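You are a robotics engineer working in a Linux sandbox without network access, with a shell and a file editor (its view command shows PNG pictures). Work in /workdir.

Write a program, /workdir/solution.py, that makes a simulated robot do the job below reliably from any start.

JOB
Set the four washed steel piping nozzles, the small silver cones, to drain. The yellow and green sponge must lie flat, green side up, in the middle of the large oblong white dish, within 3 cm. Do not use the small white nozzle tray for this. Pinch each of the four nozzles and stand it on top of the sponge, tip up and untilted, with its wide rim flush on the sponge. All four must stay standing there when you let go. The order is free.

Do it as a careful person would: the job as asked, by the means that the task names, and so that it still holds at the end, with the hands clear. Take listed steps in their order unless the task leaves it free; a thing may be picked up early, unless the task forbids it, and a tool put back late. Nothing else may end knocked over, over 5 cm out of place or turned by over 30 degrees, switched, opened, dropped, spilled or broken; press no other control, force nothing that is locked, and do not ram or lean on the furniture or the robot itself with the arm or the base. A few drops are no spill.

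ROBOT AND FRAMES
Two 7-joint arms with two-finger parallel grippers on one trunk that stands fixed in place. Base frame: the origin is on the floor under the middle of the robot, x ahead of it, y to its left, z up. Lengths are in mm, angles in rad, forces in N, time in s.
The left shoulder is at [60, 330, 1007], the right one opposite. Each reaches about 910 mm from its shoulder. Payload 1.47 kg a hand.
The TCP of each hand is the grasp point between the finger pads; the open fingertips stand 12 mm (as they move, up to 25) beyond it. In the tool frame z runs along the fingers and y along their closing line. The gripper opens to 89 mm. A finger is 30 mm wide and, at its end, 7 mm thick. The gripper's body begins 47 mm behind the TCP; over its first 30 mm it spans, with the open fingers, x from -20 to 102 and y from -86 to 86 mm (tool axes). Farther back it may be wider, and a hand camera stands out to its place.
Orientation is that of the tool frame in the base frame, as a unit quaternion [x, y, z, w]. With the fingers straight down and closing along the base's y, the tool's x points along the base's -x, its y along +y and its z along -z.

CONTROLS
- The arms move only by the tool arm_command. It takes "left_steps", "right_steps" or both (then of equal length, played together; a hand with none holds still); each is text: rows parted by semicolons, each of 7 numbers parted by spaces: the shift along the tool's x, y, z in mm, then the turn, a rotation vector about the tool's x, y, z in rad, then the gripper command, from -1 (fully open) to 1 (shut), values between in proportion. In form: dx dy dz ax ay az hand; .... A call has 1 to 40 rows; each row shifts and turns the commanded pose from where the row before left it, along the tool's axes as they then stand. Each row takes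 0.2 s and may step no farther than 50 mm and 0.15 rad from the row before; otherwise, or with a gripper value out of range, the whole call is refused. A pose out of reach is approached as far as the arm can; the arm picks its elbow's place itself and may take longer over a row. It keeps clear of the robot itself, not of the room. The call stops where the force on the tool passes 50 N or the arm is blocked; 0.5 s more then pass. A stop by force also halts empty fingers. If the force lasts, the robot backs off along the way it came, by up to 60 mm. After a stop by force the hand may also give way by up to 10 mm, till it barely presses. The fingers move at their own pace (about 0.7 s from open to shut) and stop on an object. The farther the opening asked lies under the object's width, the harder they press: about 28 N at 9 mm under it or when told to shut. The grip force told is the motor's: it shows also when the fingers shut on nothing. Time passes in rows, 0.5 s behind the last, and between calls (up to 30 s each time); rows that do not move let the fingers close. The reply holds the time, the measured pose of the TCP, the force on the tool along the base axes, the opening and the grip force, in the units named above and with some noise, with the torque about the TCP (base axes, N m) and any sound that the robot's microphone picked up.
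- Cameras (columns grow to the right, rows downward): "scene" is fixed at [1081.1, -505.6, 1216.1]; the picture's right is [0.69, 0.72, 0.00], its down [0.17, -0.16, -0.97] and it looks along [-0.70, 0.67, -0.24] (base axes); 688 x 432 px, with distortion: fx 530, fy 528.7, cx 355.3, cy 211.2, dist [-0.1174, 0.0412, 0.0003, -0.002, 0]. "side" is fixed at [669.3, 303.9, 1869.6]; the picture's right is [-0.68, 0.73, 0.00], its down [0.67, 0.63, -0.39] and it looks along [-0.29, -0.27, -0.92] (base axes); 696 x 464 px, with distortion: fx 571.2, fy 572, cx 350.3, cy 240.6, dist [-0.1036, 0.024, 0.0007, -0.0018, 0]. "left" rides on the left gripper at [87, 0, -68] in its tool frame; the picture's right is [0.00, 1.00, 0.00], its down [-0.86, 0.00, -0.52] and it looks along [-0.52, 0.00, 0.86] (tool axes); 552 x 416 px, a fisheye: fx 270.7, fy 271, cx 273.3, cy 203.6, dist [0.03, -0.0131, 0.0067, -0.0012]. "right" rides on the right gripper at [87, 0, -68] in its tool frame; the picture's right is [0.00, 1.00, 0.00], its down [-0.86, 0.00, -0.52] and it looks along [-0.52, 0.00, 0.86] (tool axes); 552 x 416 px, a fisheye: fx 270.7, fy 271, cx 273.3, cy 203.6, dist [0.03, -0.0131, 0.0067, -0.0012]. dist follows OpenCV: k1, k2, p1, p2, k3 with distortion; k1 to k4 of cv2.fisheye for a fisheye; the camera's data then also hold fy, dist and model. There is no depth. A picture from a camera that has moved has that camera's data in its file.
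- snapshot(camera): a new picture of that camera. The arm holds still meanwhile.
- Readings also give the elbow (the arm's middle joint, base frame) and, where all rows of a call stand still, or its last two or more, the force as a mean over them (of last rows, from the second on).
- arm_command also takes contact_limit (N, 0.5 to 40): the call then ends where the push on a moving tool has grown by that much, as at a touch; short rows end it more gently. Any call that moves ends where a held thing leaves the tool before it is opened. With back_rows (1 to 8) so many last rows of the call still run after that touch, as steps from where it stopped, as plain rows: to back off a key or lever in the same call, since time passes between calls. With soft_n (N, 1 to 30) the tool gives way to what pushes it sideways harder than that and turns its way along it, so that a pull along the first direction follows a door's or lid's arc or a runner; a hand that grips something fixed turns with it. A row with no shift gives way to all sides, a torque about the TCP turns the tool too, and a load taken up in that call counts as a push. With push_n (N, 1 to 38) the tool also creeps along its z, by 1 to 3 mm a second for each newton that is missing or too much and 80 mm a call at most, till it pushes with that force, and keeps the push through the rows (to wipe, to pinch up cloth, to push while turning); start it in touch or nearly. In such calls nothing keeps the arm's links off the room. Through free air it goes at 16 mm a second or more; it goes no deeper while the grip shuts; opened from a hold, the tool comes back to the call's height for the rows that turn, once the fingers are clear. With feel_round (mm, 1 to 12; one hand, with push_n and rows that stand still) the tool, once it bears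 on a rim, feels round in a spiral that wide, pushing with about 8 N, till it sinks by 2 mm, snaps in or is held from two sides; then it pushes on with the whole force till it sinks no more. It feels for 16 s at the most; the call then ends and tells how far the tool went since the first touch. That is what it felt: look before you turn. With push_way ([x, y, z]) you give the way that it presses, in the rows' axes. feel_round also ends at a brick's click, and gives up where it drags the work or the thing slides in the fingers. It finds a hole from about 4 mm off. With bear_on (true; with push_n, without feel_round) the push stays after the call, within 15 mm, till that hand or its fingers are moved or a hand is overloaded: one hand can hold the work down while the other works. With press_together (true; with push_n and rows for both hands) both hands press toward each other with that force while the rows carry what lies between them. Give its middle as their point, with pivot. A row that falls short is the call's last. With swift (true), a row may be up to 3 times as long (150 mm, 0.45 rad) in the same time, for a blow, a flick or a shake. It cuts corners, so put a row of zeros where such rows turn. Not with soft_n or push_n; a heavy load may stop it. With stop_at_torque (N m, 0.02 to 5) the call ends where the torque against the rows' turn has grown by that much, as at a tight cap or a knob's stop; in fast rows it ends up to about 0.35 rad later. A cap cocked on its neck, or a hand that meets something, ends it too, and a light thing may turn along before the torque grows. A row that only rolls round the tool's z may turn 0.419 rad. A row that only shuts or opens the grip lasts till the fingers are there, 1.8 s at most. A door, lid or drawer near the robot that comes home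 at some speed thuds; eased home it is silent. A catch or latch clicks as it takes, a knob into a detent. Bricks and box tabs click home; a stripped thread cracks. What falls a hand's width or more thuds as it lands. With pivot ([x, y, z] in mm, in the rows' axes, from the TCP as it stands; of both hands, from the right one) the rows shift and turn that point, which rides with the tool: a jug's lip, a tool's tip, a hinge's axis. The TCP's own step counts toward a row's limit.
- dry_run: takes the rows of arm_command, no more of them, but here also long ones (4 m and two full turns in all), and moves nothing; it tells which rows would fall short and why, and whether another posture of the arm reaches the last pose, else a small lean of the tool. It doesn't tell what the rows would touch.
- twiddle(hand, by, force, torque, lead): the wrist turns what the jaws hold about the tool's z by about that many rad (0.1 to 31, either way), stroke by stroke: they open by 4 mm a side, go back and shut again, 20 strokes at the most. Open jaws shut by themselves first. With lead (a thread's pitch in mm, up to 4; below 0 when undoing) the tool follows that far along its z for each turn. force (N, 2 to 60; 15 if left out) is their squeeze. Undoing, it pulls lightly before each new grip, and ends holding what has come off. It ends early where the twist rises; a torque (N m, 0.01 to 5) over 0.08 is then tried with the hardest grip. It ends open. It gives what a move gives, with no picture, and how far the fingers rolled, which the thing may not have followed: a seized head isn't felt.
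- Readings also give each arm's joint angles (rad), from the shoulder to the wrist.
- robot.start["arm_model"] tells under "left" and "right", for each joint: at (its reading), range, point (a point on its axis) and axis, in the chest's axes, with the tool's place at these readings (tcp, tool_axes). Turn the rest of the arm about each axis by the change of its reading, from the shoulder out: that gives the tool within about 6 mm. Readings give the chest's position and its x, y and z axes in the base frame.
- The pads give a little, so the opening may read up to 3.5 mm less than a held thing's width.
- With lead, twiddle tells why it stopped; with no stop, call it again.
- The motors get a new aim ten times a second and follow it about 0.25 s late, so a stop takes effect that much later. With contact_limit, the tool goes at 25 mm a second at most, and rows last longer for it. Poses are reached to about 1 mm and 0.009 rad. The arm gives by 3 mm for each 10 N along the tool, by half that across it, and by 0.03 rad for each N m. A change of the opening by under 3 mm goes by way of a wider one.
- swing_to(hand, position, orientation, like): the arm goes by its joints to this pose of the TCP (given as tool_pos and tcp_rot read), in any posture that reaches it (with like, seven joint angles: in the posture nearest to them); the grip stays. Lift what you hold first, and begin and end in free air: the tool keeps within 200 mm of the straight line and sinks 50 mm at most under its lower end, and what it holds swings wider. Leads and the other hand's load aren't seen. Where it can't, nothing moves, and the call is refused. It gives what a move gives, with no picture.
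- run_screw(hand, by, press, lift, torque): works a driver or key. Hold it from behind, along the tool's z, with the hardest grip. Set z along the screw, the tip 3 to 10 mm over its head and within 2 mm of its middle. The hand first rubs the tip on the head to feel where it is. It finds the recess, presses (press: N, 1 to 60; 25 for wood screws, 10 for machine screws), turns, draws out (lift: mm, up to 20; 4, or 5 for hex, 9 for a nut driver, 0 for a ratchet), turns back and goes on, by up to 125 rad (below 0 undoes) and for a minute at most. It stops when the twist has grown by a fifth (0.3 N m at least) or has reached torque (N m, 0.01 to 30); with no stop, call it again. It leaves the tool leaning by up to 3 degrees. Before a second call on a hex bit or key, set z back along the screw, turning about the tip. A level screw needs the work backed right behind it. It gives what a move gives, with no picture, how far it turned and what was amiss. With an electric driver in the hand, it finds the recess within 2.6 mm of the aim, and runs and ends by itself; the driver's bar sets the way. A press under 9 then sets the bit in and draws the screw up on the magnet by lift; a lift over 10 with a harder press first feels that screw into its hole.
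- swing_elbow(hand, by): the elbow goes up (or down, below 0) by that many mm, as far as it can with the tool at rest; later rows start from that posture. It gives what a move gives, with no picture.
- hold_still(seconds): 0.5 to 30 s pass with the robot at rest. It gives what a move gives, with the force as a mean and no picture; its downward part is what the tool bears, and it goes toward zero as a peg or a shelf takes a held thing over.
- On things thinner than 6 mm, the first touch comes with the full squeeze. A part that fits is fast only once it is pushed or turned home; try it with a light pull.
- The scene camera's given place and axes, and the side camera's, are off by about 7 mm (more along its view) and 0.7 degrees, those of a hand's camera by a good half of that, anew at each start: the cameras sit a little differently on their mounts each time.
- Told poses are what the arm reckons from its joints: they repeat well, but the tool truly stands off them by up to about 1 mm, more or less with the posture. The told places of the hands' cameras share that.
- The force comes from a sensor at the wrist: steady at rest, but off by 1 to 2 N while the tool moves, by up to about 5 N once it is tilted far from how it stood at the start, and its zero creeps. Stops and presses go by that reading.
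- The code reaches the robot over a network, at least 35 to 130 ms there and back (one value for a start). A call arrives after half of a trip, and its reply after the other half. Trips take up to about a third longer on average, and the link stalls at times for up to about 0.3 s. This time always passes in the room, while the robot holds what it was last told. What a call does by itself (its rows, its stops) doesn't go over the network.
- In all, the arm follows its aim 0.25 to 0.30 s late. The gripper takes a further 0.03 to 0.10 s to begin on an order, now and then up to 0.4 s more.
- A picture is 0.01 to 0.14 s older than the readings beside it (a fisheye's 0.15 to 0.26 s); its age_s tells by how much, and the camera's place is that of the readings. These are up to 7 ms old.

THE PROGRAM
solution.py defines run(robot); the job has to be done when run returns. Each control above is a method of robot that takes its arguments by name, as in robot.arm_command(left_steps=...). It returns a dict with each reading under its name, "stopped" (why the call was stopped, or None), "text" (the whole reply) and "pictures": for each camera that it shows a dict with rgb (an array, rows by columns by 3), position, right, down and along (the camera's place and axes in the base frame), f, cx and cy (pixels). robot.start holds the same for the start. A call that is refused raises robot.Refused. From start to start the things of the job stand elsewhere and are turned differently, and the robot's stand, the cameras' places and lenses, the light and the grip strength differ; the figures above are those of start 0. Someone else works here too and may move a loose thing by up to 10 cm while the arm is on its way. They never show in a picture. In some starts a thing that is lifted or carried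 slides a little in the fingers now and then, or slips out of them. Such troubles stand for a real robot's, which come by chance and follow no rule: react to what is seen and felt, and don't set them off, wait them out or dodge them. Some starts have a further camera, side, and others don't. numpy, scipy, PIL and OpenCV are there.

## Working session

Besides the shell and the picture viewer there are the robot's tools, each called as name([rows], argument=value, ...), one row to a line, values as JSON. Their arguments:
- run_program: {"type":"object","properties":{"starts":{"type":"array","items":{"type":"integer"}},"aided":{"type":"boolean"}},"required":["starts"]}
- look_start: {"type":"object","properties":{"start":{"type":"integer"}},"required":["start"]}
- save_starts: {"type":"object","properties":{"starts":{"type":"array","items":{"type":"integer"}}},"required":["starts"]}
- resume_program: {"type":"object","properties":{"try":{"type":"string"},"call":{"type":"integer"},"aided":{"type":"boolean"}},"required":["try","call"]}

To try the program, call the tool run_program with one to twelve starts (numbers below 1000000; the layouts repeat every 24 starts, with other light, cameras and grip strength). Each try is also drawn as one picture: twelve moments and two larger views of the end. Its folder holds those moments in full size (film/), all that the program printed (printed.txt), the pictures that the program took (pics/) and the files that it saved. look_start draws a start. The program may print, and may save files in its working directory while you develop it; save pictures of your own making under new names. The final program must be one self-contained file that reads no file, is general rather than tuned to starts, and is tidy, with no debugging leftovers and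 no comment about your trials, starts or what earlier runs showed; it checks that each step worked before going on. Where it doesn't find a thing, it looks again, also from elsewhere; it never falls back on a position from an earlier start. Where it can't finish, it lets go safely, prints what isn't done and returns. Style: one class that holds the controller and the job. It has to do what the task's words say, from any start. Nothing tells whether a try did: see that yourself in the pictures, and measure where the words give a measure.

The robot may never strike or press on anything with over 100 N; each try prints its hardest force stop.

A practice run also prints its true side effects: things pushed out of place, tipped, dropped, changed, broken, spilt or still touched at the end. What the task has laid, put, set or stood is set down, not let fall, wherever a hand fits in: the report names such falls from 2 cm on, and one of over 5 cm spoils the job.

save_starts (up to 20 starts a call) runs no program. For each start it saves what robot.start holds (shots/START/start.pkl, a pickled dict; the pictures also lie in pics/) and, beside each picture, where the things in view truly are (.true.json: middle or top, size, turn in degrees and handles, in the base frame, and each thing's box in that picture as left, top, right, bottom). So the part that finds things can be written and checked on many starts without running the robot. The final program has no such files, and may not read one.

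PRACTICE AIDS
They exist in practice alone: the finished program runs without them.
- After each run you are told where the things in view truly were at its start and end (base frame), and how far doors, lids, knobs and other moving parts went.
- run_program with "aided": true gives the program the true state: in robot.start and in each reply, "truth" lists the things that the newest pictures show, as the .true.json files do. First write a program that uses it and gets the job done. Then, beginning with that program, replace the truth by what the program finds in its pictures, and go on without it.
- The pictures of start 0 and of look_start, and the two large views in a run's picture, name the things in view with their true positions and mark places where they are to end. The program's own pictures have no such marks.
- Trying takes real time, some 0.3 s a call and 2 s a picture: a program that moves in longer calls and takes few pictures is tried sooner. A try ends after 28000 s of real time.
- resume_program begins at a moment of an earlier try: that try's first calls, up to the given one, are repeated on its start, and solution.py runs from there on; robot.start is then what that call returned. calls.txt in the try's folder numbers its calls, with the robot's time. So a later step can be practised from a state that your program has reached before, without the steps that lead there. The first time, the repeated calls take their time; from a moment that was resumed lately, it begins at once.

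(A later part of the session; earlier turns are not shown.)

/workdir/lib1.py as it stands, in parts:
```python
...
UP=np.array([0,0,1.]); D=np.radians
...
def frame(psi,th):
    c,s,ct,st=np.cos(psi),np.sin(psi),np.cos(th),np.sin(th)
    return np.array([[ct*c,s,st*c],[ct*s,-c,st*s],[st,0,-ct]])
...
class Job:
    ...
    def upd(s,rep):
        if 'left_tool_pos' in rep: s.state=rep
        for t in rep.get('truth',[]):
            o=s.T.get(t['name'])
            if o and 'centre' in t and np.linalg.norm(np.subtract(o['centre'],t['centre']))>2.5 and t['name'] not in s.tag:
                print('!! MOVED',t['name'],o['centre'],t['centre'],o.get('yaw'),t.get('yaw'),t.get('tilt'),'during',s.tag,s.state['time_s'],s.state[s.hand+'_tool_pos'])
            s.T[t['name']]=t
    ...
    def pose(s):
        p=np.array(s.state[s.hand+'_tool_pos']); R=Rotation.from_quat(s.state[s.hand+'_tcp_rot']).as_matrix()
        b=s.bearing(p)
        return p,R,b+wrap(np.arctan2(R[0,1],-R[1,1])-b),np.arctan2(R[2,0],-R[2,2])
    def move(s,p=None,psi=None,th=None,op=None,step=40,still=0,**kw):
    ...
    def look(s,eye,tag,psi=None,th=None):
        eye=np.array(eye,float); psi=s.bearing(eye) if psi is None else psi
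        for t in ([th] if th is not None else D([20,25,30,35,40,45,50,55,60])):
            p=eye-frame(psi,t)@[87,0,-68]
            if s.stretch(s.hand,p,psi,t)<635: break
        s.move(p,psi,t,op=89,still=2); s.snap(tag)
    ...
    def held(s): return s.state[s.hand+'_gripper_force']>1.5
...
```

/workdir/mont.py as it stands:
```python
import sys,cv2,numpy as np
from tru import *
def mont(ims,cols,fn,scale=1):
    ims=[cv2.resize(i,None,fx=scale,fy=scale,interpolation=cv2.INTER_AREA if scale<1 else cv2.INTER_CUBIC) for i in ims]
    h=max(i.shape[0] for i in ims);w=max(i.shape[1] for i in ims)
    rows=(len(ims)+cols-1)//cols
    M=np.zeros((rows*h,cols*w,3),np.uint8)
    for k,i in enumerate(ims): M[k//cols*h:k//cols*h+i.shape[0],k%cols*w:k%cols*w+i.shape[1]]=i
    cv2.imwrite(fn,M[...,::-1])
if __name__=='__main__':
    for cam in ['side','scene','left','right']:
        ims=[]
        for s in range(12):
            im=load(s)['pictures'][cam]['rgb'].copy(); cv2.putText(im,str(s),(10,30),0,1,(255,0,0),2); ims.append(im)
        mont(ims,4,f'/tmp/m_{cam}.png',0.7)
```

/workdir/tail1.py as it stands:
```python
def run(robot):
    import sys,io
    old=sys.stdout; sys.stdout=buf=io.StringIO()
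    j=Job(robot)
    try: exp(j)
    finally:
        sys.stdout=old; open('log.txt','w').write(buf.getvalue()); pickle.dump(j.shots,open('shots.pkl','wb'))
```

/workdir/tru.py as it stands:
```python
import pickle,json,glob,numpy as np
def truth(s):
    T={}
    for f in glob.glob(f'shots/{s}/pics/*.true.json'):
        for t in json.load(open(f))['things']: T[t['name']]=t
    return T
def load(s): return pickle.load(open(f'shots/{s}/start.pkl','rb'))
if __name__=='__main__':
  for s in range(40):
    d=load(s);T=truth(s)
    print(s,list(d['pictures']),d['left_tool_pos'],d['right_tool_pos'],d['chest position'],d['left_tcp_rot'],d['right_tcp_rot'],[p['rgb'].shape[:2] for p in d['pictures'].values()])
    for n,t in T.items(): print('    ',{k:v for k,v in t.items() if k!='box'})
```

run_program(starts=[1,6], aided=true)

```text
start 1: the program ran to its end; ended at 256 s after 169 calls; force stops 0; side effects: nozzle round tipped; picture: runs/008_start1/film.png
truly, at the start (base frame, mm): sponge middle [511.0, -23.0, 926.0]; coaster tray top [701.0, 98.0, 914.0], turned 94.0 degrees; star nozzle middle [735.0, -226.0, 931.0], turned 135.0 degrees; round nozzle middle [714.0, -205.0, 931.0], turned 135.0 degrees; leaf nozzle middle [693.0, -184.0, 931.0], turned 135.0 degrees; fluted nozzle middle [672.0, -163.0, 931.0], turned 135.0 degrees; white dish middle [701.0, 98.0, 920.0], turned 94.0 degrees; nozzle tray middle [704.0, -194.0, 920.0], turned 135.0 degrees
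truly, at the end (base frame, mm): sponge middle [511.0, -23.0, 926.0]; coaster tray top [701.0, 98.0, 914.0], turned 94.0 degrees; star nozzle middle [747.0, -223.0, 931.0], turned 155.0 degrees; round nozzle middle [738.0, -235.0, 931.0], turned -177.0 degrees; leaf nozzle middle [698.0, -194.0, 931.0], turned 145.0 degrees; fluted nozzle middle [671.0, -164.0, 931.0], turned 135.0 degrees; nozzle tray middle [703.0, -195.0, 920.0], turned 135.0 degrees; top kitchen unit drawer middle [647.0, 26.0, 788.0], slid to 0.0 (shut 0.0, open 475.0); white dish middle [701.0, 98.0, 920.0], turned 94.0 degrees; tumbler middle [964.0, 37.0, 956.0], turned 135.0 degrees; second kitchen unit drawer middle [647.0, 26.0, 643.0], slid to 0.0 (shut 0.0, open 475.0); plug middle [1098.0, -6.0, 926.0], turned -45.0 degrees
truly, parts that move: top kitchen unit drawer slides from 0 (shut) to 475 (open) mm: 0 at the start, 0 to 0 on the way, 0 at the end; second kitchen unit drawer slides from 0 (shut) to 475 (open) mm: 0 at the start, 0 to 0 on the way, 0 at the end

start 6: the program ran to its end; ended at 265 s after 185 calls; force stops 0; side effects: none; picture: runs/008_start6/film.png
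truly, at the start (base frame, mm): sponge middle [554.0, -54.0, 926.0]; coaster tray top [787.0, 193.0, 914.0], turned -128.0 degrees; star nozzle middle [689.0, -180.0, 931.0], turned 135.0 degrees; round nozzle middle [668.0, -158.0, 931.0], turned 135.0 degrees; leaf nozzle middle [646.0, -137.0, 931.0], turned 135.0 degrees; fluted nozzle middle [625.0, -116.0, 931.0], turned 135.0 degrees; nozzle tray middle [657.0, -148.0, 920.0], turned 135.0 degrees
truly, at the end (base frame, mm): sponge middle [554.0, -54.0, 926.0]; coaster tray top [787.0, 193.0, 914.0], turned -128.0 degrees; star nozzle middle [702.0, -192.0, 931.0], turned 136.0 degrees; round nozzle middle [685.0, -171.0, 931.0], turned 151.0 degrees; leaf nozzle middle [650.0, -138.0, 931.0], turned -128.0 degrees; fluted nozzle middle [634.0, -123.0, 931.0], turned 136.0 degrees; nozzle tray middle [669.0, -158.0, 920.0], turned 135.0 degrees; tumbler middle [917.0, 84.0, 956.0], turned 135.0 degrees; white dish middle [787.0, 193.0, 920.0], turned -128.0 degrees; plug middle [1062.0, 29.0, 926.0], turned -45.0 degrees
truly, parts that move: top kitchen unit drawer slides from 0 (shut) to 475 (open) mm: 0 at the start, 0 to 0 on the way, 0 at the end; second kitchen unit drawer slides from 0 (shut) to 475 (open) mm: 0 at the start, 0 to 0 on the way, 0 at the end
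```

```bash
cd /workdir; for f in runs/008_start*/log.txt; do echo $f; grep -hE "RES|!!" $f | cut -c1-150 | head -26; done
```

```text
runs/008_start1/log.txt
RES leaf  15 11 0 3 16.0/13 0,-1 t0 | 16.0/13 0,-1 t0 | 16.0/13 0,-1 t0 | 16.0/12 0,-1 t0 | 
RES leaf  15 11 0 20 16.0/27 0,0 t0 | 16.0/28 0,0 t0 | 16.0/29 -1,-1 t0 | 16.0/28 -1,0 t0 | 
RES leaf  15 19 0 3 12.5/11 1,0 t0 | 12.5/11 1,0 t0 | 12.5/11 1,0 t0 | 12.5/11 0,1 t1 | 
RES leaf  15 19 0 20 12.9/28 -1,0 t0 | 12.9/28 -1,0 t0 | 12.9/28 0,-1 t0 | 12.9/28 0,0 t0 | 
RES leaf  30 15 0 3 14.4/11 0,0 t0 | 14.4/11 1,0 t0 | 14.4/12 0,0 t0 | 14.4/11 0,0 t0 | 
RES leaf  30 15 0 20 14.1/28 1,0 t0 | 14.1/28 0,1 t0 | 14.1/28 0,0 t0 | 14.1/28 0,0 t0 | 
RES leaf  40 17 0 3 12.9/8 2,2 t0 | 11.0/6 4,3 t1 | 11.0/5 4,3 t1 | 11.0/6 4,3 t1 | 
!! MOVED round nozzle [714.0, -205.0, 931.0] [719.0, -209.0, 931.0] 135.0 134.0 0 during leaf nozzle 125.1 [684.5, -174.1, 959.1]
RES leaf  40 17 0 20 13.3/28 1,0 t0 | 0.0/23 12,9 t1 | LOST
RES leaf  40 20 4 3 11.8/13 1,0 t0 | 8.0/3 5,6 t3 | 8.0/4 5,6 t3 | 8.0/2 5,6 t3 | 
RES leaf  40 20 4 20 11.8/28 2,1 t0 | 0.0/23 9,8 t0 | LOST
RES round 15 11 0 3 14.8/9 0,0 t0 | 14.8/8 0,0 t0 | 14.8/8 0,0 t0 | 14.8/8 -1,0 t0 | 
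RES round 15 11 0 20 15.2/28 0,0 t0 | 15.2/28 0,0 t0 | 15.2/28 -1,-1 t0 | 15.2/28 0,-1 t0 | 
RES round 15 19 0 3 11.0/7 0,-1 t1 | 11.0/7 0,-1 t1 | 11.0/7 -1,0 t1 | 11.0/7 0,0 t1 | 
RES round 15 19 0 20 11.0/28 0,0 t1 | 11.0/28 1,-1 t0 | 11.0/28 0,0 t0 | 11.0/28 0,-1 t0 | 
RES round 30 15 0 3 12.5/5 0,1 t0 | 12.2/4 1,2 t0 | 12.2/5 1,2 t0 | 12.2/4 1,2 t0 | 
RES round 30 15 0 20 12.9/28 0,1 t0 | 7.6/28 5,9 t1 | 0.0/23 2,21 t0 | LOST
RES round 40 17 0 3 10.6/9 2,1 t1 | 9.9/0 0,8 t0 | LOST
!! MOVED star nozzle [741.0, -230.0, 931.0] [746.0, -223.0, 931.0] 130.0 153.0 0 during round nozzle 252.5 [710.9, -206.8, 954.3]
!! MOVED leaf nozzle [700.0, -196.0, 931.0] [698.0, -194.0, 931.0] 145.0 145.0 0 during round nozzle 253.8 [710.4, -210.3, 954.2]
RES round 40 17 0 20 7.6/28 6,3 t4 | 0.0/22 21,4 t65 | LOST
runs/008_start6/log.txt
RES leaf  15 11 0 3 15.2/9 0,0 t0 | 15.2/8 0,0 t0 | 15.2/8 0,-1 t0 | 15.2/8 0,-1 t0 | 
RES leaf  15 11 0 20 15.7/28 -1,-1 t0 | 15.7/28 0,-1 t1 | 15.7/28 -1,0 t0 | 15.7/28 0,-1 t0 | 
RES leaf  15 19 0 3 11.5/8 0,1 t1 | 11.5/8 0,0 t1 | 11.5/8 0,1 t1 | 11.5/8 0,0 t1 | 
RES leaf  15 19 0 20 12.0/28 0,0 t1 | 12.0/27 0,0 t1 | 12.0/28 0,0 t0 | 12.0/28 0,0 t0 | 
RES leaf  30 15 0 3 13.1/8 1,1 t0 | 13.1/8 1,1 t1 | 13.1/8 1,1 t1 | 13.1/8 1,1 t1 | 
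RES leaf  30 15 0 20 13.1/28 0,1 t0 | 13.1/28 0,1 t0 | 13.1/28 -1,1 t0 | 13.1/28 0,1 t0 | 
!! MOVED fluted nozzle [625.0, -116.0, 931.0] [627.0, -114.0, 931.0] 135.0 135.0 0 during leaf nozzle 105.2 [635.6, -124.7, 949.9]
RES leaf  40 17 0 3 12.8/10 1,0 t0 | 12.8/9 0,0 t0 | 12.8/9 1,0 t0 | 12.8/9 0,-1 t0 | 
!! MOVED round nozzle [668.0, -158.0, 931.0] [670.0, -161.0, 931.0] 135.0 135.0 0 during leaf nozzle 122.6 [640.9, -131.2, 976.6]
RES leaf  40 17 0 20 12.5/28 0,1 t1 | 12.5/28 0,0 t0 | 0.0/22 0,26 t0 | LOST
RES leaf  40 20 4 3 11.5/8 1,0 t0 | 11.5/8 1,0 t0 | 11.5/9 0,0 t0 | 11.5/9 1,0 t0 | 
RES leaf  40 20 4 20 12.0/28 0,0 t0 | 12.0/28 -1,-1 t0 | 12.0/28 -1,-1 t0 | 11.5/28 -1,0 t0 | 
RES round 15 11 0 3 14.1/6 0,0 t0 | 14.1/5 0,1 t0 | 14.1/6 0,0 t0 | 14.1/6 1,0 t0 | 
RES round 15 11 0 20 14.1/28 0,0 t0 | 14.1/28 0,1 t0 | 0.0/22 -5,40 t0 | LOST
RES round 15 19 0 3 9.9/0 1,0 t0 | 9.9/0 0,1 t1 | LOST
RES round 15 19 0 20 10.4/28 -1,0 t0 | 10.4/28 -1,0 t0 | 0.0/22 -2,39 t0 | LOST
RES round 30 15 0 3 12.8/6 1,-1 t0 | 12.5/6 1,-1 t0 | 12.5/6 0,-1 t0 | 12.5/6 0,-1 t0 | 
RES round 30 15 0 20 12.5/28 1,0 t0 | 12.5/28 1,-1 t0 | 12.5/28 1,-1 t0 | 12.5/28 2,0 t0 | 
RES round 40 17 0 3 9.9/8 1,1 t0 | 10.4/0 4,8 t0 | LOST
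!! MOVED star nozzle [690.0, -180.0, 931.0] [693.0, -182.0, 931.0] 135.0 135.0 0 during round nozzle 239.9 [662.8, -151.8, 952.0]
!! MOVED star nozzle [693.0, -182.0, 931.0] [695.0, -187.0, 931.0] 135.0 136.0 0 during round nozzle 241.2 [662.1, -153.0, 957.9]
!! MOVED nozzle tray [660.0, -148.0, 920.0] [661.0, -151.0, 920.0] 135.0 135.0 0 during round nozzle 241.2 [662.1, -153.0, 957.9]
RES round 40 17 0 20 8.8/28 4,2 t0 | 0.0/20 9,8 t0 | LOST
RES round 40 20 4 3 9.6/3 1,1 t0 | 9.1/4 0,1 t1 | 9.1/3 1,1 t1 | 9.1/3 1,1 t0 | 
!! MOVED star nozzle [696.0, -187.0, 931.0] [702.0, -192.0, 931.0] 136.0 136.0 0 during round nozzle 262.4 [661.5, -149.6, 956.5]
!! MOVED fluted nozzle [628.0, -119.0, 931.0] [634.0, -123.0, 931.0] 135.0 136.0 0 during round nozzle 262.4 [661.5, -149.6, 956.5]
```

```bash
cd /workdir; cat lib1.py tail1.py > solution.py; cat >> solution.py <<'E'
def exp(s):
    s.hand='left'; s.move([300,470,1250]); s.hand='right'
    s.look(np.array(s.T['nozzle tray']['centre'])+UP*175,'tray',D(-45))
    for rep in range(2):
      for hgt,sq in [(0,20),(6,3),(6,20),(0,3),(6,5.5),(14,20),(14,3)]:
        out=[]
        for n,sh in [('fluted nozzle',4),('leaf nozzle',0),('round nozzle',0),('star nozzle',-4)]:
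            s.tag=n; th=0
            if s.T[n]['tilt']>10: continue
            off=UP*hgt-frame(D(-45),D(th))@[-sh,0,25]
            for k in range(2):
                P=np.array([*s.T[n]['centre'][:2],914.])+off
                s.move(P+UP*(42-hgt),D(-45),D(th),op=30)
            if hgt: s.move(P,D(-45),D(th),op=30,step=8)
            else:
                s.move(P+UP*4,D(-45),D(th),op=26,step=8); s.move(P-UP*3,D(-45),0,step=0.7,contact_limit=1); P=s.pose()[0]
            w=20.4-hgt*0.44
            def st(): return '%.1f/%.0f'%(s.state['right_opening'],s.state['right_gripper_force'])
            s.move(op=max(0,w-sq),still=2); a=[st()]; o0=s.state['right_opening']
            ok=lambda: s.held() and s.state['right_opening']>3
            g=1-2*s.opening/89
            for k in range(3):
                if k<2: s.move(P+UP*(20+20*k),step=6)
                else: s.upd(s.r.arm_command(right_steps=';'.join(['0 15 0 0 0 0 %f;0 -15 0 0 0 0 %f'%(g,g)]*6)))
                if not ok(): a.append('LOST%d t%d'%(k,s.T[n]['tilt'])); break
                if abs(s.state['right_opening']-o0)>0.3: a.append('slid%d '%k+st()+' t%d'%s.T[n]['tilt']); o0=s.state['right_opening']
            out.append(n[0]+' '+' '.join(a))
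            if ok(): s.move(P+UP*10,step=10); s.move(P,step=3,contact_limit=1.5)
            s.move(op=30,still=1); s.move(P+UP*(42-hgt),step=15)
        print('RES',hgt,sq,' | '.join(out))
E
python3 -c "
from mont import *
S=pickle.load(open('runs/006_start12/shots.pkl','rb'))
mont([S[-1]['pic']['rgb'][60:300,80:470]],1,'/tmp/a.png',2.2)"
```

```text
(no output)
```

View /tmp/a.png

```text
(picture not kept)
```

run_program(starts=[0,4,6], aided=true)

```text
start 0: the program ran to its end; ended at 690 s after 478 calls; force stops 0; side effects: nozzle star tipped; nozzle round tipped; nozzle fluted tipped; picture: runs/009_start0/film.png
truly, at the start (base frame, mm): sponge middle [447.0, 255.0, 926.0]; coaster tray top [702.0, 11.0, 914.0], turned 131.0 degrees; star nozzle middle [556.0, -116.0, 931.0], turned 135.0 degrees; round nozzle middle [535.0, -95.0, 931.0], turned 135.0 degrees; leaf nozzle middle [513.0, -74.0, 931.0], turned 135.0 degrees; fluted nozzle middle [492.0, -52.0, 931.0], turned 135.0 degrees; nozzle tray middle [524.0, -84.0, 920.0], turned 135.0 degrees
truly, at the end (base frame, mm): sponge middle [447.0, 255.0, 926.0]; coaster tray top [702.0, 11.0, 914.0], turned 131.0 degrees; star nozzle middle [529.0, -146.0, 921.0], turned 147.0 degrees; round nozzle middle [560.0, -72.0, 916.0], turned 133.0 degrees; leaf nozzle middle [505.0, -86.0, 931.0], turned 135.0 degrees; fluted nozzle middle [516.0, -9.0, 918.0], turned 107.0 degrees; nozzle tray middle [504.0, -109.0, 920.0], turned 134.0 degrees; white dish middle [702.0, 11.0, 920.0], turned 131.0 degrees; tumbler middle [784.0, 148.0, 956.0], turned 135.0 degrees
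truly, parts that move: top kitchen unit drawer slides from 0 (shut) to 475 (open) mm: 0 at the start, 0 to 0 on the way, 0 at the end; second kitchen unit drawer slides from 0 (shut) to 475 (open) mm: 0 at the start, 0 to 0 on the way, 0 at the end

start 4: the program ran to its end; ended at 791 s after 554 calls; force stops 0; side effects: nozzle star tipped; nozzle round tipped; picture: runs/009_start4/film.png
truly, at the start (base frame, mm): sponge middle [373.0, -2.0, 926.0]; coaster tray top [598.0, 134.0, 914.0], turned 131.0 degrees; star nozzle middle [559.0, -50.0, 931.0], turned 135.0 degrees; round nozzle middle [538.0, -29.0, 931.0], turned 135.0 degrees; leaf nozzle middle [517.0, -8.0, 931.0], turned 135.0 degrees; fluted nozzle middle [496.0, 13.0, 931.0], turned 135.0 degrees; nozzle tray middle [528.0, -18.0, 920.0], turned 135.0 degrees; white dish middle [598.0, 134.0, 920.0], turned 131.0 degrees
truly, at the end (base frame, mm): sponge middle [373.0, -2.0, 926.0]; coaster tray top [598.0, 134.0, 914.0], turned 131.0 degrees; star nozzle middle [552.0, -67.0, 921.0], turned 135.0 degrees; round nozzle middle [525.0, -44.0, 920.0], turned 134.0 degrees; leaf nozzle middle [519.0, -12.0, 931.0], turned 135.0 degrees; fluted nozzle middle [463.0, -23.0, 931.0], turned 134.0 degrees; nozzle tray middle [514.0, -39.0, 920.0], turned 136.0 degrees; white dish middle [598.0, 134.0, 920.0], turned 131.0 degrees; top kitchen unit drawer middle [577.0, 96.0, 788.0], slid to 0.0 (shut 0.0, open 475.0); tumbler middle [788.0, 214.0, 956.0], turned 135.0 degrees; second kitchen unit drawer middle [577.0, 96.0, 643.0], slid to 0.0 (shut 0.0, open 475.0)
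truly, parts that move: top kitchen unit drawer slides from 0 (shut) to 475 (open) mm: 0 at the start, 0 to 0 on the way, 0 at the end; second kitchen unit drawer slides from 0 (shut) to 475 (open) mm: 0 at the start, 0 to 0 on the way, 0 at the end

start 6: the program ran to its end; ended at 933 s after 623 calls; force stops 0; side effects: none; picture: runs/009_start6/film.png
truly, at the start (base frame, mm): sponge middle [554.0, -54.0, 926.0]; coaster tray top [787.0, 193.0, 914.0], turned -128.0 degrees; star nozzle middle [689.0, -180.0, 931.0], turned 135.0 degrees; round nozzle middle [668.0, -158.0, 931.0], turned 135.0 degrees; leaf nozzle middle [646.0, -137.0, 931.0], turned 135.0 degrees; fluted nozzle middle [625.0, -116.0, 931.0], turned 135.0 degrees; nozzle tray middle [657.0, -148.0, 920.0], turned 135.0 degrees
truly, at the end (base frame, mm): sponge middle [554.0, -54.0, 926.0]; coaster tray top [787.0, 193.0, 914.0], turned -128.0 degrees; star nozzle middle [715.0, -158.0, 931.0], turned 134.0 degrees; round nozzle middle [669.0, -156.0, 931.0], turned 76.0 degrees; leaf nozzle middle [675.0, -113.0, 931.0], turned 98.0 degrees; fluted nozzle middle [652.0, -86.0, 931.0], turned 135.0 degrees; nozzle tray middle [676.0, -128.0, 920.0], turned 128.0 degrees; tumbler middle [917.0, 84.0, 956.0], turned 135.0 degrees; white dish middle [787.0, 193.0, 920.0], turned -128.0 degrees; plug middle [1062.0, 29.0, 926.0], turned -45.0 degrees
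truly, parts that move: top kitchen unit drawer slides from 0 (shut) to 475 (open) mm: 0 at the start, 0 to 0 on the way, 0 at the end; second kitchen unit drawer slides from 0 (shut) to 475 (open) mm: 0 at the start, 0 to 0 on the way, 0 at the end
```

```bash
cd /workdir; for f in runs/009_start*/log.txt; do echo $f; grep -hE "RES" $f | cut -c1-150 | head -26; done
```

```text
runs/009_start0/log.txt
RES 0 20 f 20.4/28 | l 20.1/28 LOST1 t0 | r 20.1/28 | s 20.1/28
RES 6 3 f 18.4/10 | l 18.0/7 | r 17.2/8 | s 18.0/8
RES 6 20 f 18.4/28 | l 17.7/28 | r 17.2/27 | s 18.0/28
RES 0 3 f 20.1/8 LOST2 t0 | l 20.1/6 | r 20.1/6 | s 19.6/5
RES 6 5.5 f 17.7/15 | l 18.0/14 | r 17.7/13 LOST0 t0 | s 18.4/15
RES 14 20 f 15.1/28 | l 14.8/28 | r 13.9/28 | s 14.8/28 slid2 11.6/28 t1
RES 14 3 f 15.1/10 | l 14.8/9 | r 13.6/6 | s 15.6/11
RES 0 20 f 15.1/28 | l 20.1/28 | r 20.1/28 | s 16.8/28 LOST1 t0
RES 6 3 f 16.8/5 slid0 15.6/2 t9 | l 18.0/8 | r 17.7/8 LOST2 t0 | s 15.1/2 LOST0 t0
RES 6 20 f 21.9/28 slid0 21.2/28 t2 | l 21.6/28 slid0 20.4/29 t1 | r 12.8/28 | s 14.8/28
RES 0 3 l 17.7/0 LOST0 t0
RES 6 5.5 l 21.6/23 slid0 20.4/20 t2
RES 14 20 l 13.3/28
RES 14 3 l 13.9/6
runs/009_start4/log.txt
RES 0 20 f 20.4/28 | l 19.9/28 | r 19.9/28 | s 20.4/28
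RES 6 3 f 18.5/10 slid2 17.6/8 t1 | l 18.1/10 | r 17.2/7 | s 18.1/9
RES 6 20 f 18.5/28 | l 18.1/28 | r 17.6/28 slid0 8.0/20 t1 | s 18.5/28
RES 0 3 f 20.4/8 | l 19.9/8 LOST2 t0 | r 19.9/8 LOST0 t0 | s 19.9/8
RES 6 5.5 f 18.5/17 | l 18.1/17 | r 17.2/16 | s 18.1/17 slid0 17.6/15 t0 slid2 17.2/14 t0
RES 14 20 f 15.5/28 | l 14.5/28 | r 13.7/28 LOST1 t0 | s 15.1/28 slid2 14.5/28 t0
RES 14 3 f 16.0/14 LOST2 t0 | l 14.7/11 | r 13.7/6 | s 15.1/11
RES 0 20 f 15.1/28 | l 20.4/28 | r 19.9/28 | s 19.9/28
RES 6 3 f 22.1/17 slid0 21.2/15 t2 | l 18.1/9 | r 17.6/7 | s 18.5/10
RES 6 20 f 22.1/28 slid0 21.6/28 t2 | l 17.2/28 | r 16.4/28 slid0 16.0/28 t0 | s 17.2/28
RES 0 3 f 20.4/6 slid0 19.5/6 t0 LOST1 t0 | l 17.6/0 LOST0 t0 | r 18.1/0 LOST0 t0 | s 17.2/0 LOST0 t0
RES 6 5.5 f 22.1/25 slid0 21.2/23 t2 | l 21.6/24 slid0 20.4/21 t1 | r 14.1/5 slid0 13.7/4 t9 slid1 13.2/3 t5 LOST2 t103 | s 15.1/8 slid0 14.7/8 t6
RES 14 20 f 15.1/28 LOST1 t0 | l 13.7/28 LOST1 t1
RES 14 3 f 15.1/14 | l 14.7/10 slid0 14.1/8 t2 LOST1 t0
runs/009_start6/log.txt
RES 0 20 f 20.3/28 | l 20.0/28 | r 20.0/29 | s 20.0/28 slid0 19.2/2 t3 slid1 12.8/28 t1
RES 6 3 f 17.9/11 | l 16.8/6 | r 16.0/4 | s 17.6/8
RES 6 20 f 17.3/28 | l 17.3/28 | r 16.8/28 | s 16.8/28 slid2 16.0/28 t1
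RES 0 3 f 20.3/11 | l 20.0/8 LOST1 t0 | r 20.0/8 | s 20.0/8
RES 6 5.5 f 17.6/17 | l 16.8/16 | r 16.0/13 | s 17.3/16
RES 14 20 f 15.2/28 | l 13.6/28 | r 12.8/28 | s 14.4/28
RES 14 3 f 14.7/13 | l 14.1/8 | r 12.5/2 | s 14.1/8
RES 0 20 f 20.0/28 | l 20.0/28 | r 20.0/28 LOST2 t0 | s 20.3/28
RES 6 3 f 17.6/8 | l 17.3/7 LOST1 t0 | r 17.3/6 | s 17.3/8
RES 6 20 f 17.6/28 slid2 17.3/27 t1 | l 17.3/28 | r 13.1/28 | s 17.3/28
RES 0 3 f 20.3/11 slid0 18.9/3 t2 slid2 18.4/2 t2 | l 20.0/8 | r 17.6/0 LOST0 t0 | s 20.3/8
RES 6 5.5 f 17.3/16 slid2 16.3/13 t1 | l 16.8/16 | r 14.1/8 slid0 13.6/3 t2 | s 17.3/16
RES 14 20 f 15.2/27 | l 14.1/28 | r 12.8/28 | s 14.1/28
RES 14 3 f 14.7/14 | l 14.1/9 | r 13.1/8 | s 14.1/11
```

```bash
cd /workdir; mkdir -p src; cat > src/a_geo.py <<'E'
"""Lay the sponge in the large dish and stand the four piping nozzles on it.

Lengths are in mm and angles in rad, in the robot's base frame. A tool attitude is a
heading (where the camera's side of the hand faces) and a lean of the fingers that way.
"""
from itertools import combinations, product
from types import SimpleNamespace as Record

import cv2
import numpy as np
from scipy import ndimage
from scipy.optimize import least_squares
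from scipy.spatial.transform import Rotation

UP = np.array([0.0, 0.0, 1.0])
DEG = np.pi / 180
SIDE = {"left": 1, "right": -1}

# The things: length, width, height and corner radius.
SPONGE = Record(length=90, width=60, height=32, corner=7)
DISH = Record(length=200, width=130, height=20, corner=9)
TRAY = Record(length=130, width=75, height=20, corner=9)
FLOOR = 4  # thickness of the dish's and the tray's floor
NOZZLES = 4
NOZZLE_HEIGHT = 34
NOZZLE_RADIUS = 10.5
NOZZLE_TAPER = 0.21  # radius lost for each mm of height

# The hand.
OPEN = 89
FINGERTIP = 25  # how far nearly shut fingers reach beyond the TCP
PAD_HALF = 15


# ---------------------------------------------------------------- geometry

def wrap(angle, period=2 * np.pi):
    return (angle + period / 2) % period - period / 2


def unit(angle):
    return np.array([np.cos(angle), np.sin(angle), 0.0])


def bearing(vector):
    return np.arctan2(vector[1], vector[0])


def apart(a, b):
    """Level distance between points."""
    return np.linalg.norm(np.subtract(a, b)[..., :2], axis=-1)


def at_height(point, z):
    return np.array([point[0], point[1], z])


def attitude(heading, lean):
    """The tool's axes, as columns."""
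    ahead = unit(heading)
    return np.column_stack([np.cos(lean) * ahead + np.sin(lean) * UP,
                            unit(heading - np.pi / 2),
                            np.sin(lean) * ahead - np.cos(lean) * UP])


def level_axes(yaw):
    return np.array([unit(yaw), unit(yaw + np.pi / 2)])


def to_world(box, local):
    """Points given along and across a box, at the height of its top."""
    return box.top + np.asarray(local) @ level_axes(box.yaw)


def to_local(box, points):
    return (points - box.top) @ level_axes(box.yaw).T


def outside(box, points):
    """Level distance of points from a box's outline, below 0 within it."""
    size = box.size
    over = np.abs(to_local(box, points)) - [size.length / 2, size.width / 2] + size.corner
    return (np.linalg.norm(np.maximum(over, 0), axis=-1)
            + np.minimum(over.max(axis=-1), 0) - size.corner)


def fingertip(opening):
    """How far the fingers reach beyond the TCP: they swing on 55 mm links."""
    return np.sqrt(55 ** 2 - (opening / 2 - 9) ** 2) - 30


E
cat > src/b_cam.py <<'E'
# ---------------------------------------------------------------- hand camera

def remount(view, mount):
    """Set a view's camera pose from the told one and the mount's error (shift, turn)."""
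    view.eye = view.told_eye + view.told_axes @ mount[:3]
    view.axes = view.told_axes @ Rotation.from_rotvec(mount[3:]).as_matrix()


def make_view(picture, tcp, tool_axes, opening, mount):
    """A fisheye picture with its camera and a mask of what the hand leaves free."""
    rgb = np.asarray(picture["rgb"], np.float32)
    axes = np.column_stack([picture["right"], picture["down"], picture["along"]])
    view = Record(rgb=rgb, grey=rgb.mean(axis=2), dist=np.array(picture["dist"], float),
                  focal=np.array([picture["f"], picture["fy"]]),
                  middle=np.array([picture["cx"], picture["cy"]]),
                  told_eye=np.array(picture["position"], float),
                  told_axes=Rotation.from_matrix(axes).as_matrix())
    remount(view, mount)
    rows, columns = np.indices(rgb.shape[:2])
    off_axis = np.hypot(columns - view.middle[0], rows - view.middle[1]) / view.focal[0]
    free = (off_axis < 1.05).astype(np.uint8)
    half, tip = opening / 2, fingertip(opening)
    parts = [((-40, 40), (-70, 70), (-75, -52))]
    for side in (1, -1):
        parts.append(((-16, 16), (side * (half - 1), side * (half + 11)), (tip - 42, tip + 1)))
        parts.append(((-16, 16), (side * (half - 1), side * (half + 45)), (-70, tip - 34)))
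    for part in parts:
        corners = tcp + np.array(list(product(*part))) @ tool_axes.T
        cv2.fillConvexPoly(free, cv2.convexHull(project(view, corners).astype(np.int32)), 0)
    view.free = cv2.erode(free, np.ones((5, 5)), borderValue=0).astype(np.float32)
    return view


def distort(view, angle):
    return angle * (1 + angle ** 2 * np.polyval(view.dist[::-1], angle ** 2))


def project(view, points):
    seen = (points - view.eye) @ view.axes
    aside = np.maximum(np.hypot(seen[..., 0], seen[..., 1]), 1e-9)
    scale = distort(view, np.minimum(np.arctan2(aside, seen[..., 2]), 1.6)) / aside
    return view.middle + view.focal * seen[..., :2] * scale[..., None]


def sample(image, pixels):
    """The image's values at a two-dimensional array of pixels."""
    return cv2.remap(image, pixels.astype(np.float32), None, cv2.INTER_LINEAR)


def level_grid(middle, reach, step):
    """A square grid of points on a level plane: rows run along y, columns along x."""
    ticks = np.arange(-reach, reach + step / 2, step)
    x, y = np.meshgrid(ticks, ticks)
    return np.stack([x, y, np.zeros_like(x)], axis=-1) + middle


def cast(eye, points, z):
    """Where the rays from the eye through the points meet the level z."""
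    rays = points - eye
    return eye + rays * ((z - eye[2]) / rays[..., 2:])


def landmarks(view):
    """SIFT features of the view, redrawn as if looking straight down: camera rays, descriptors."""
    depth, reach = 300, 380
    grid = level_grid(view.eye - UP * depth, reach, 1)
    pixels = project(view, grid)
    free = cv2.erode((sample(view.free, pixels) > 0.99).astype(np.uint8), np.ones((9, 9)))
    grey = sample(view.grey, pixels)
    grey = np.clip(grey * 110 / np.median(grey[free > 0]), 0, 255).astype(np.uint8)
    keys, descriptors = cv2.SIFT_create(3000, enable_precise_upscale=True).detectAndCompute(grey, free)
    rays = np.array([(key.pt[0] - reach, key.pt[1] - reach, -depth) for key in keys])
    return rays.reshape(-1, 3) @ view.axes, descriptors


def calibrate(views):
    """The mount error and counter height that make the counter's grain agree in all views."""
    marks = [landmarks(view) for view in views]
    pairs = []
    for (a, (rays_a, desc_a)), (b, (rays_b, desc_b)) in combinations(zip(views, marks), 2):
        if min(len(rays_a), len(rays_b)) < 2:
            continue
        good = [best for best, second in cv2.BFMatcher().knnMatch(desc_a, desc_b, k=2)
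                if best.distance < 0.7 * second.distance]
        pairs.append((a, rays_a[[m.queryIdx for m in good]], b, rays_b[[m.trainIdx for m in good]]))
    if not pairs:
        return None

    def gaps(guess):
        for view in views:
            remount(view, guess[:6])
        return np.concatenate([(cast(a.eye, a.eye + rays_a @ a.axes.T, guess[6])
                                - cast(b.eye, b.eye + rays_b @ b.axes.T, guess[6]))[:, :2]
                               for a, rays_a, b, rays_b in pairs])

    def agreeing(guess, within):
        return np.linalg.norm(gaps(guess), axis=1) < within

    heights = np.arange(500, min(view.eye[2] for view in views) - 100, 5)
    guess = max((np.r_[np.zeros(6), z] for z in heights), key=lambda g: agreeing(g, 12).sum())
    likely = np.array([4, 4, 4, 0.007, 0.007, 0.007])
    for within in (20, 4, 2):
        kept = agreeing(guess, within)
        if kept.sum() < 60:
            return None
        guess = least_squares(lambda g: np.r_[gaps(g)[kept].ravel(), 3 * g[:6] / likely], guess,
                              loss="soft_l1", x_scale=np.r_[likely, 4]).x
    for view in views:
        remount(view, guess[:6])
    return guess[:6], guess[6]


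E
cat > dv.py <<'E'
import pickle,glob,time,os
for f in sorted(glob.glob('src/[a-d]_*.py')): exec(compile(open(f).read(),f,'exec'))
from mont import mont
def mkview(s,mount=np.zeros(6)):
    h=s['hand'];st=s['state']
    v=make_view(s['pic'],np.array(st[h+'_tool_pos']),Rotation.from_quat(st[h+'_tcp_rot']).as_matrix(),st[h+'_opening'],mount); v.tag=s['tag']; v.T=s['T']; v.hand=h
    return v
def loadrun(d):
    S=pickle.load(open(d+'/shots.pkl','rb')); cf='/tmp/cal_'+os.path.basename(d)+'.pkl'
    if os.path.exists(cf): cal=pickle.load(open(cf,'rb'))
    else:
        cal={}
        for h in SIDE:
            vs=[mkview(s) for s in S if s['tag']=='survey' and s['hand']==h][:5]
            if vs: cal[h]=calibrate(vs)
        pickle.dump(cal,open(cf,'wb'))
    V=[mkview(s,cal[s['hand']][0]) for s in S]
    for v in V: v.z=cal[v.hand][1]
    return V,cal
def u8(a): return np.clip(a,0,255).astype(np.uint8).copy()
E
python3 -c "
from dv import *
np.set_printoptions(precision=4,suppress=True)
ims=[]
for d in sorted(glob.glob('runs/005*')):
    t=time.time();V,cal=loadrun(d);print(d,cal,round(time.time()-t,1))
    for tag in ['survey','dishheld','nozheld']:
        v=[v for v in V if v.tag==tag][-1 if tag!='survey' else 1]; im=u8(v.rgb); cs,_=cv2.findContours(u8(v.free),cv2.RETR_LIST,1); cv2.drawContours(im,cs,-1,(255,0,0),1); ims.append(im)
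mont(ims[:3]+ims[-3:],3,'/tmp/a.png',0.8)
from tru import load
for s in range(0,40,8):
    p=load(s)['pictures']['left'];print(p['f'],p['dist'],p['model'],p['position']-load(s)['left_tool_pos'],p['along'])
"
```

```text
runs/005_start0 {'left': (array([ 3.5472, -0.6113, -3.2268, -0.0021, -0.004 , -0.0039]), np.float64(910.3834010819571))} 1.5
runs/005_start1 {'left': (array([ 1.1889,  1.486 , -9.9694, -0.0031, -0.0053, -0.0011]), np.float64(909.474834842113)), 'right': (array([ 0.5489,  3.834 , -2.7749,  0.0005,  0.0079, -0.0018]), np.float64(909.6924596267545))} 2.5
runs/005_start20 {'left': (array([-1.306 , -1.1381,  0.0233, -0.0058,  0.0063, -0.0052]), np.float64(909.5240397743614)), 'right': (array([ 0.1158,  0.0441,  2.26  , -0.006 ,  0.0011,  0.0005]), np.float64(909.1515966243467))} 2.5
runs/005_start6 {'left': (array([4.6261, 3.3592, 0.2585, 0.0017, 0.004 , 0.0012]), np.float64(909.4937031093523))} 1.1
270.7 [ 0.03   -0.0131  0.0067 -0.0012] fisheye [-85.9  -0.7  68.4] [ 0.5159 -0.0008 -0.8566]
270.7 [ 0.03   -0.0131  0.0067 -0.0012] fisheye [-87.4   0.   67.9] [ 0.5167 -0.0003 -0.8562]
270.7 [ 0.03   -0.0131  0.0067 -0.0012] fisheye [-87.3  -0.9  67.8] [ 0.5184 -0.0008 -0.8552]
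270.7 [ 0.03   -0.0131  0.0067 -0.0012] fisheye [-86.3  -0.9  67.9] [ 0.5196 -0.0006 -0.8544]
270.7 [ 0.03   -0.0131  0.0067 -0.0012] fisheye [-85.5   0.2  68.3] [ 0.5174 -0.0001 -0.8558]
```

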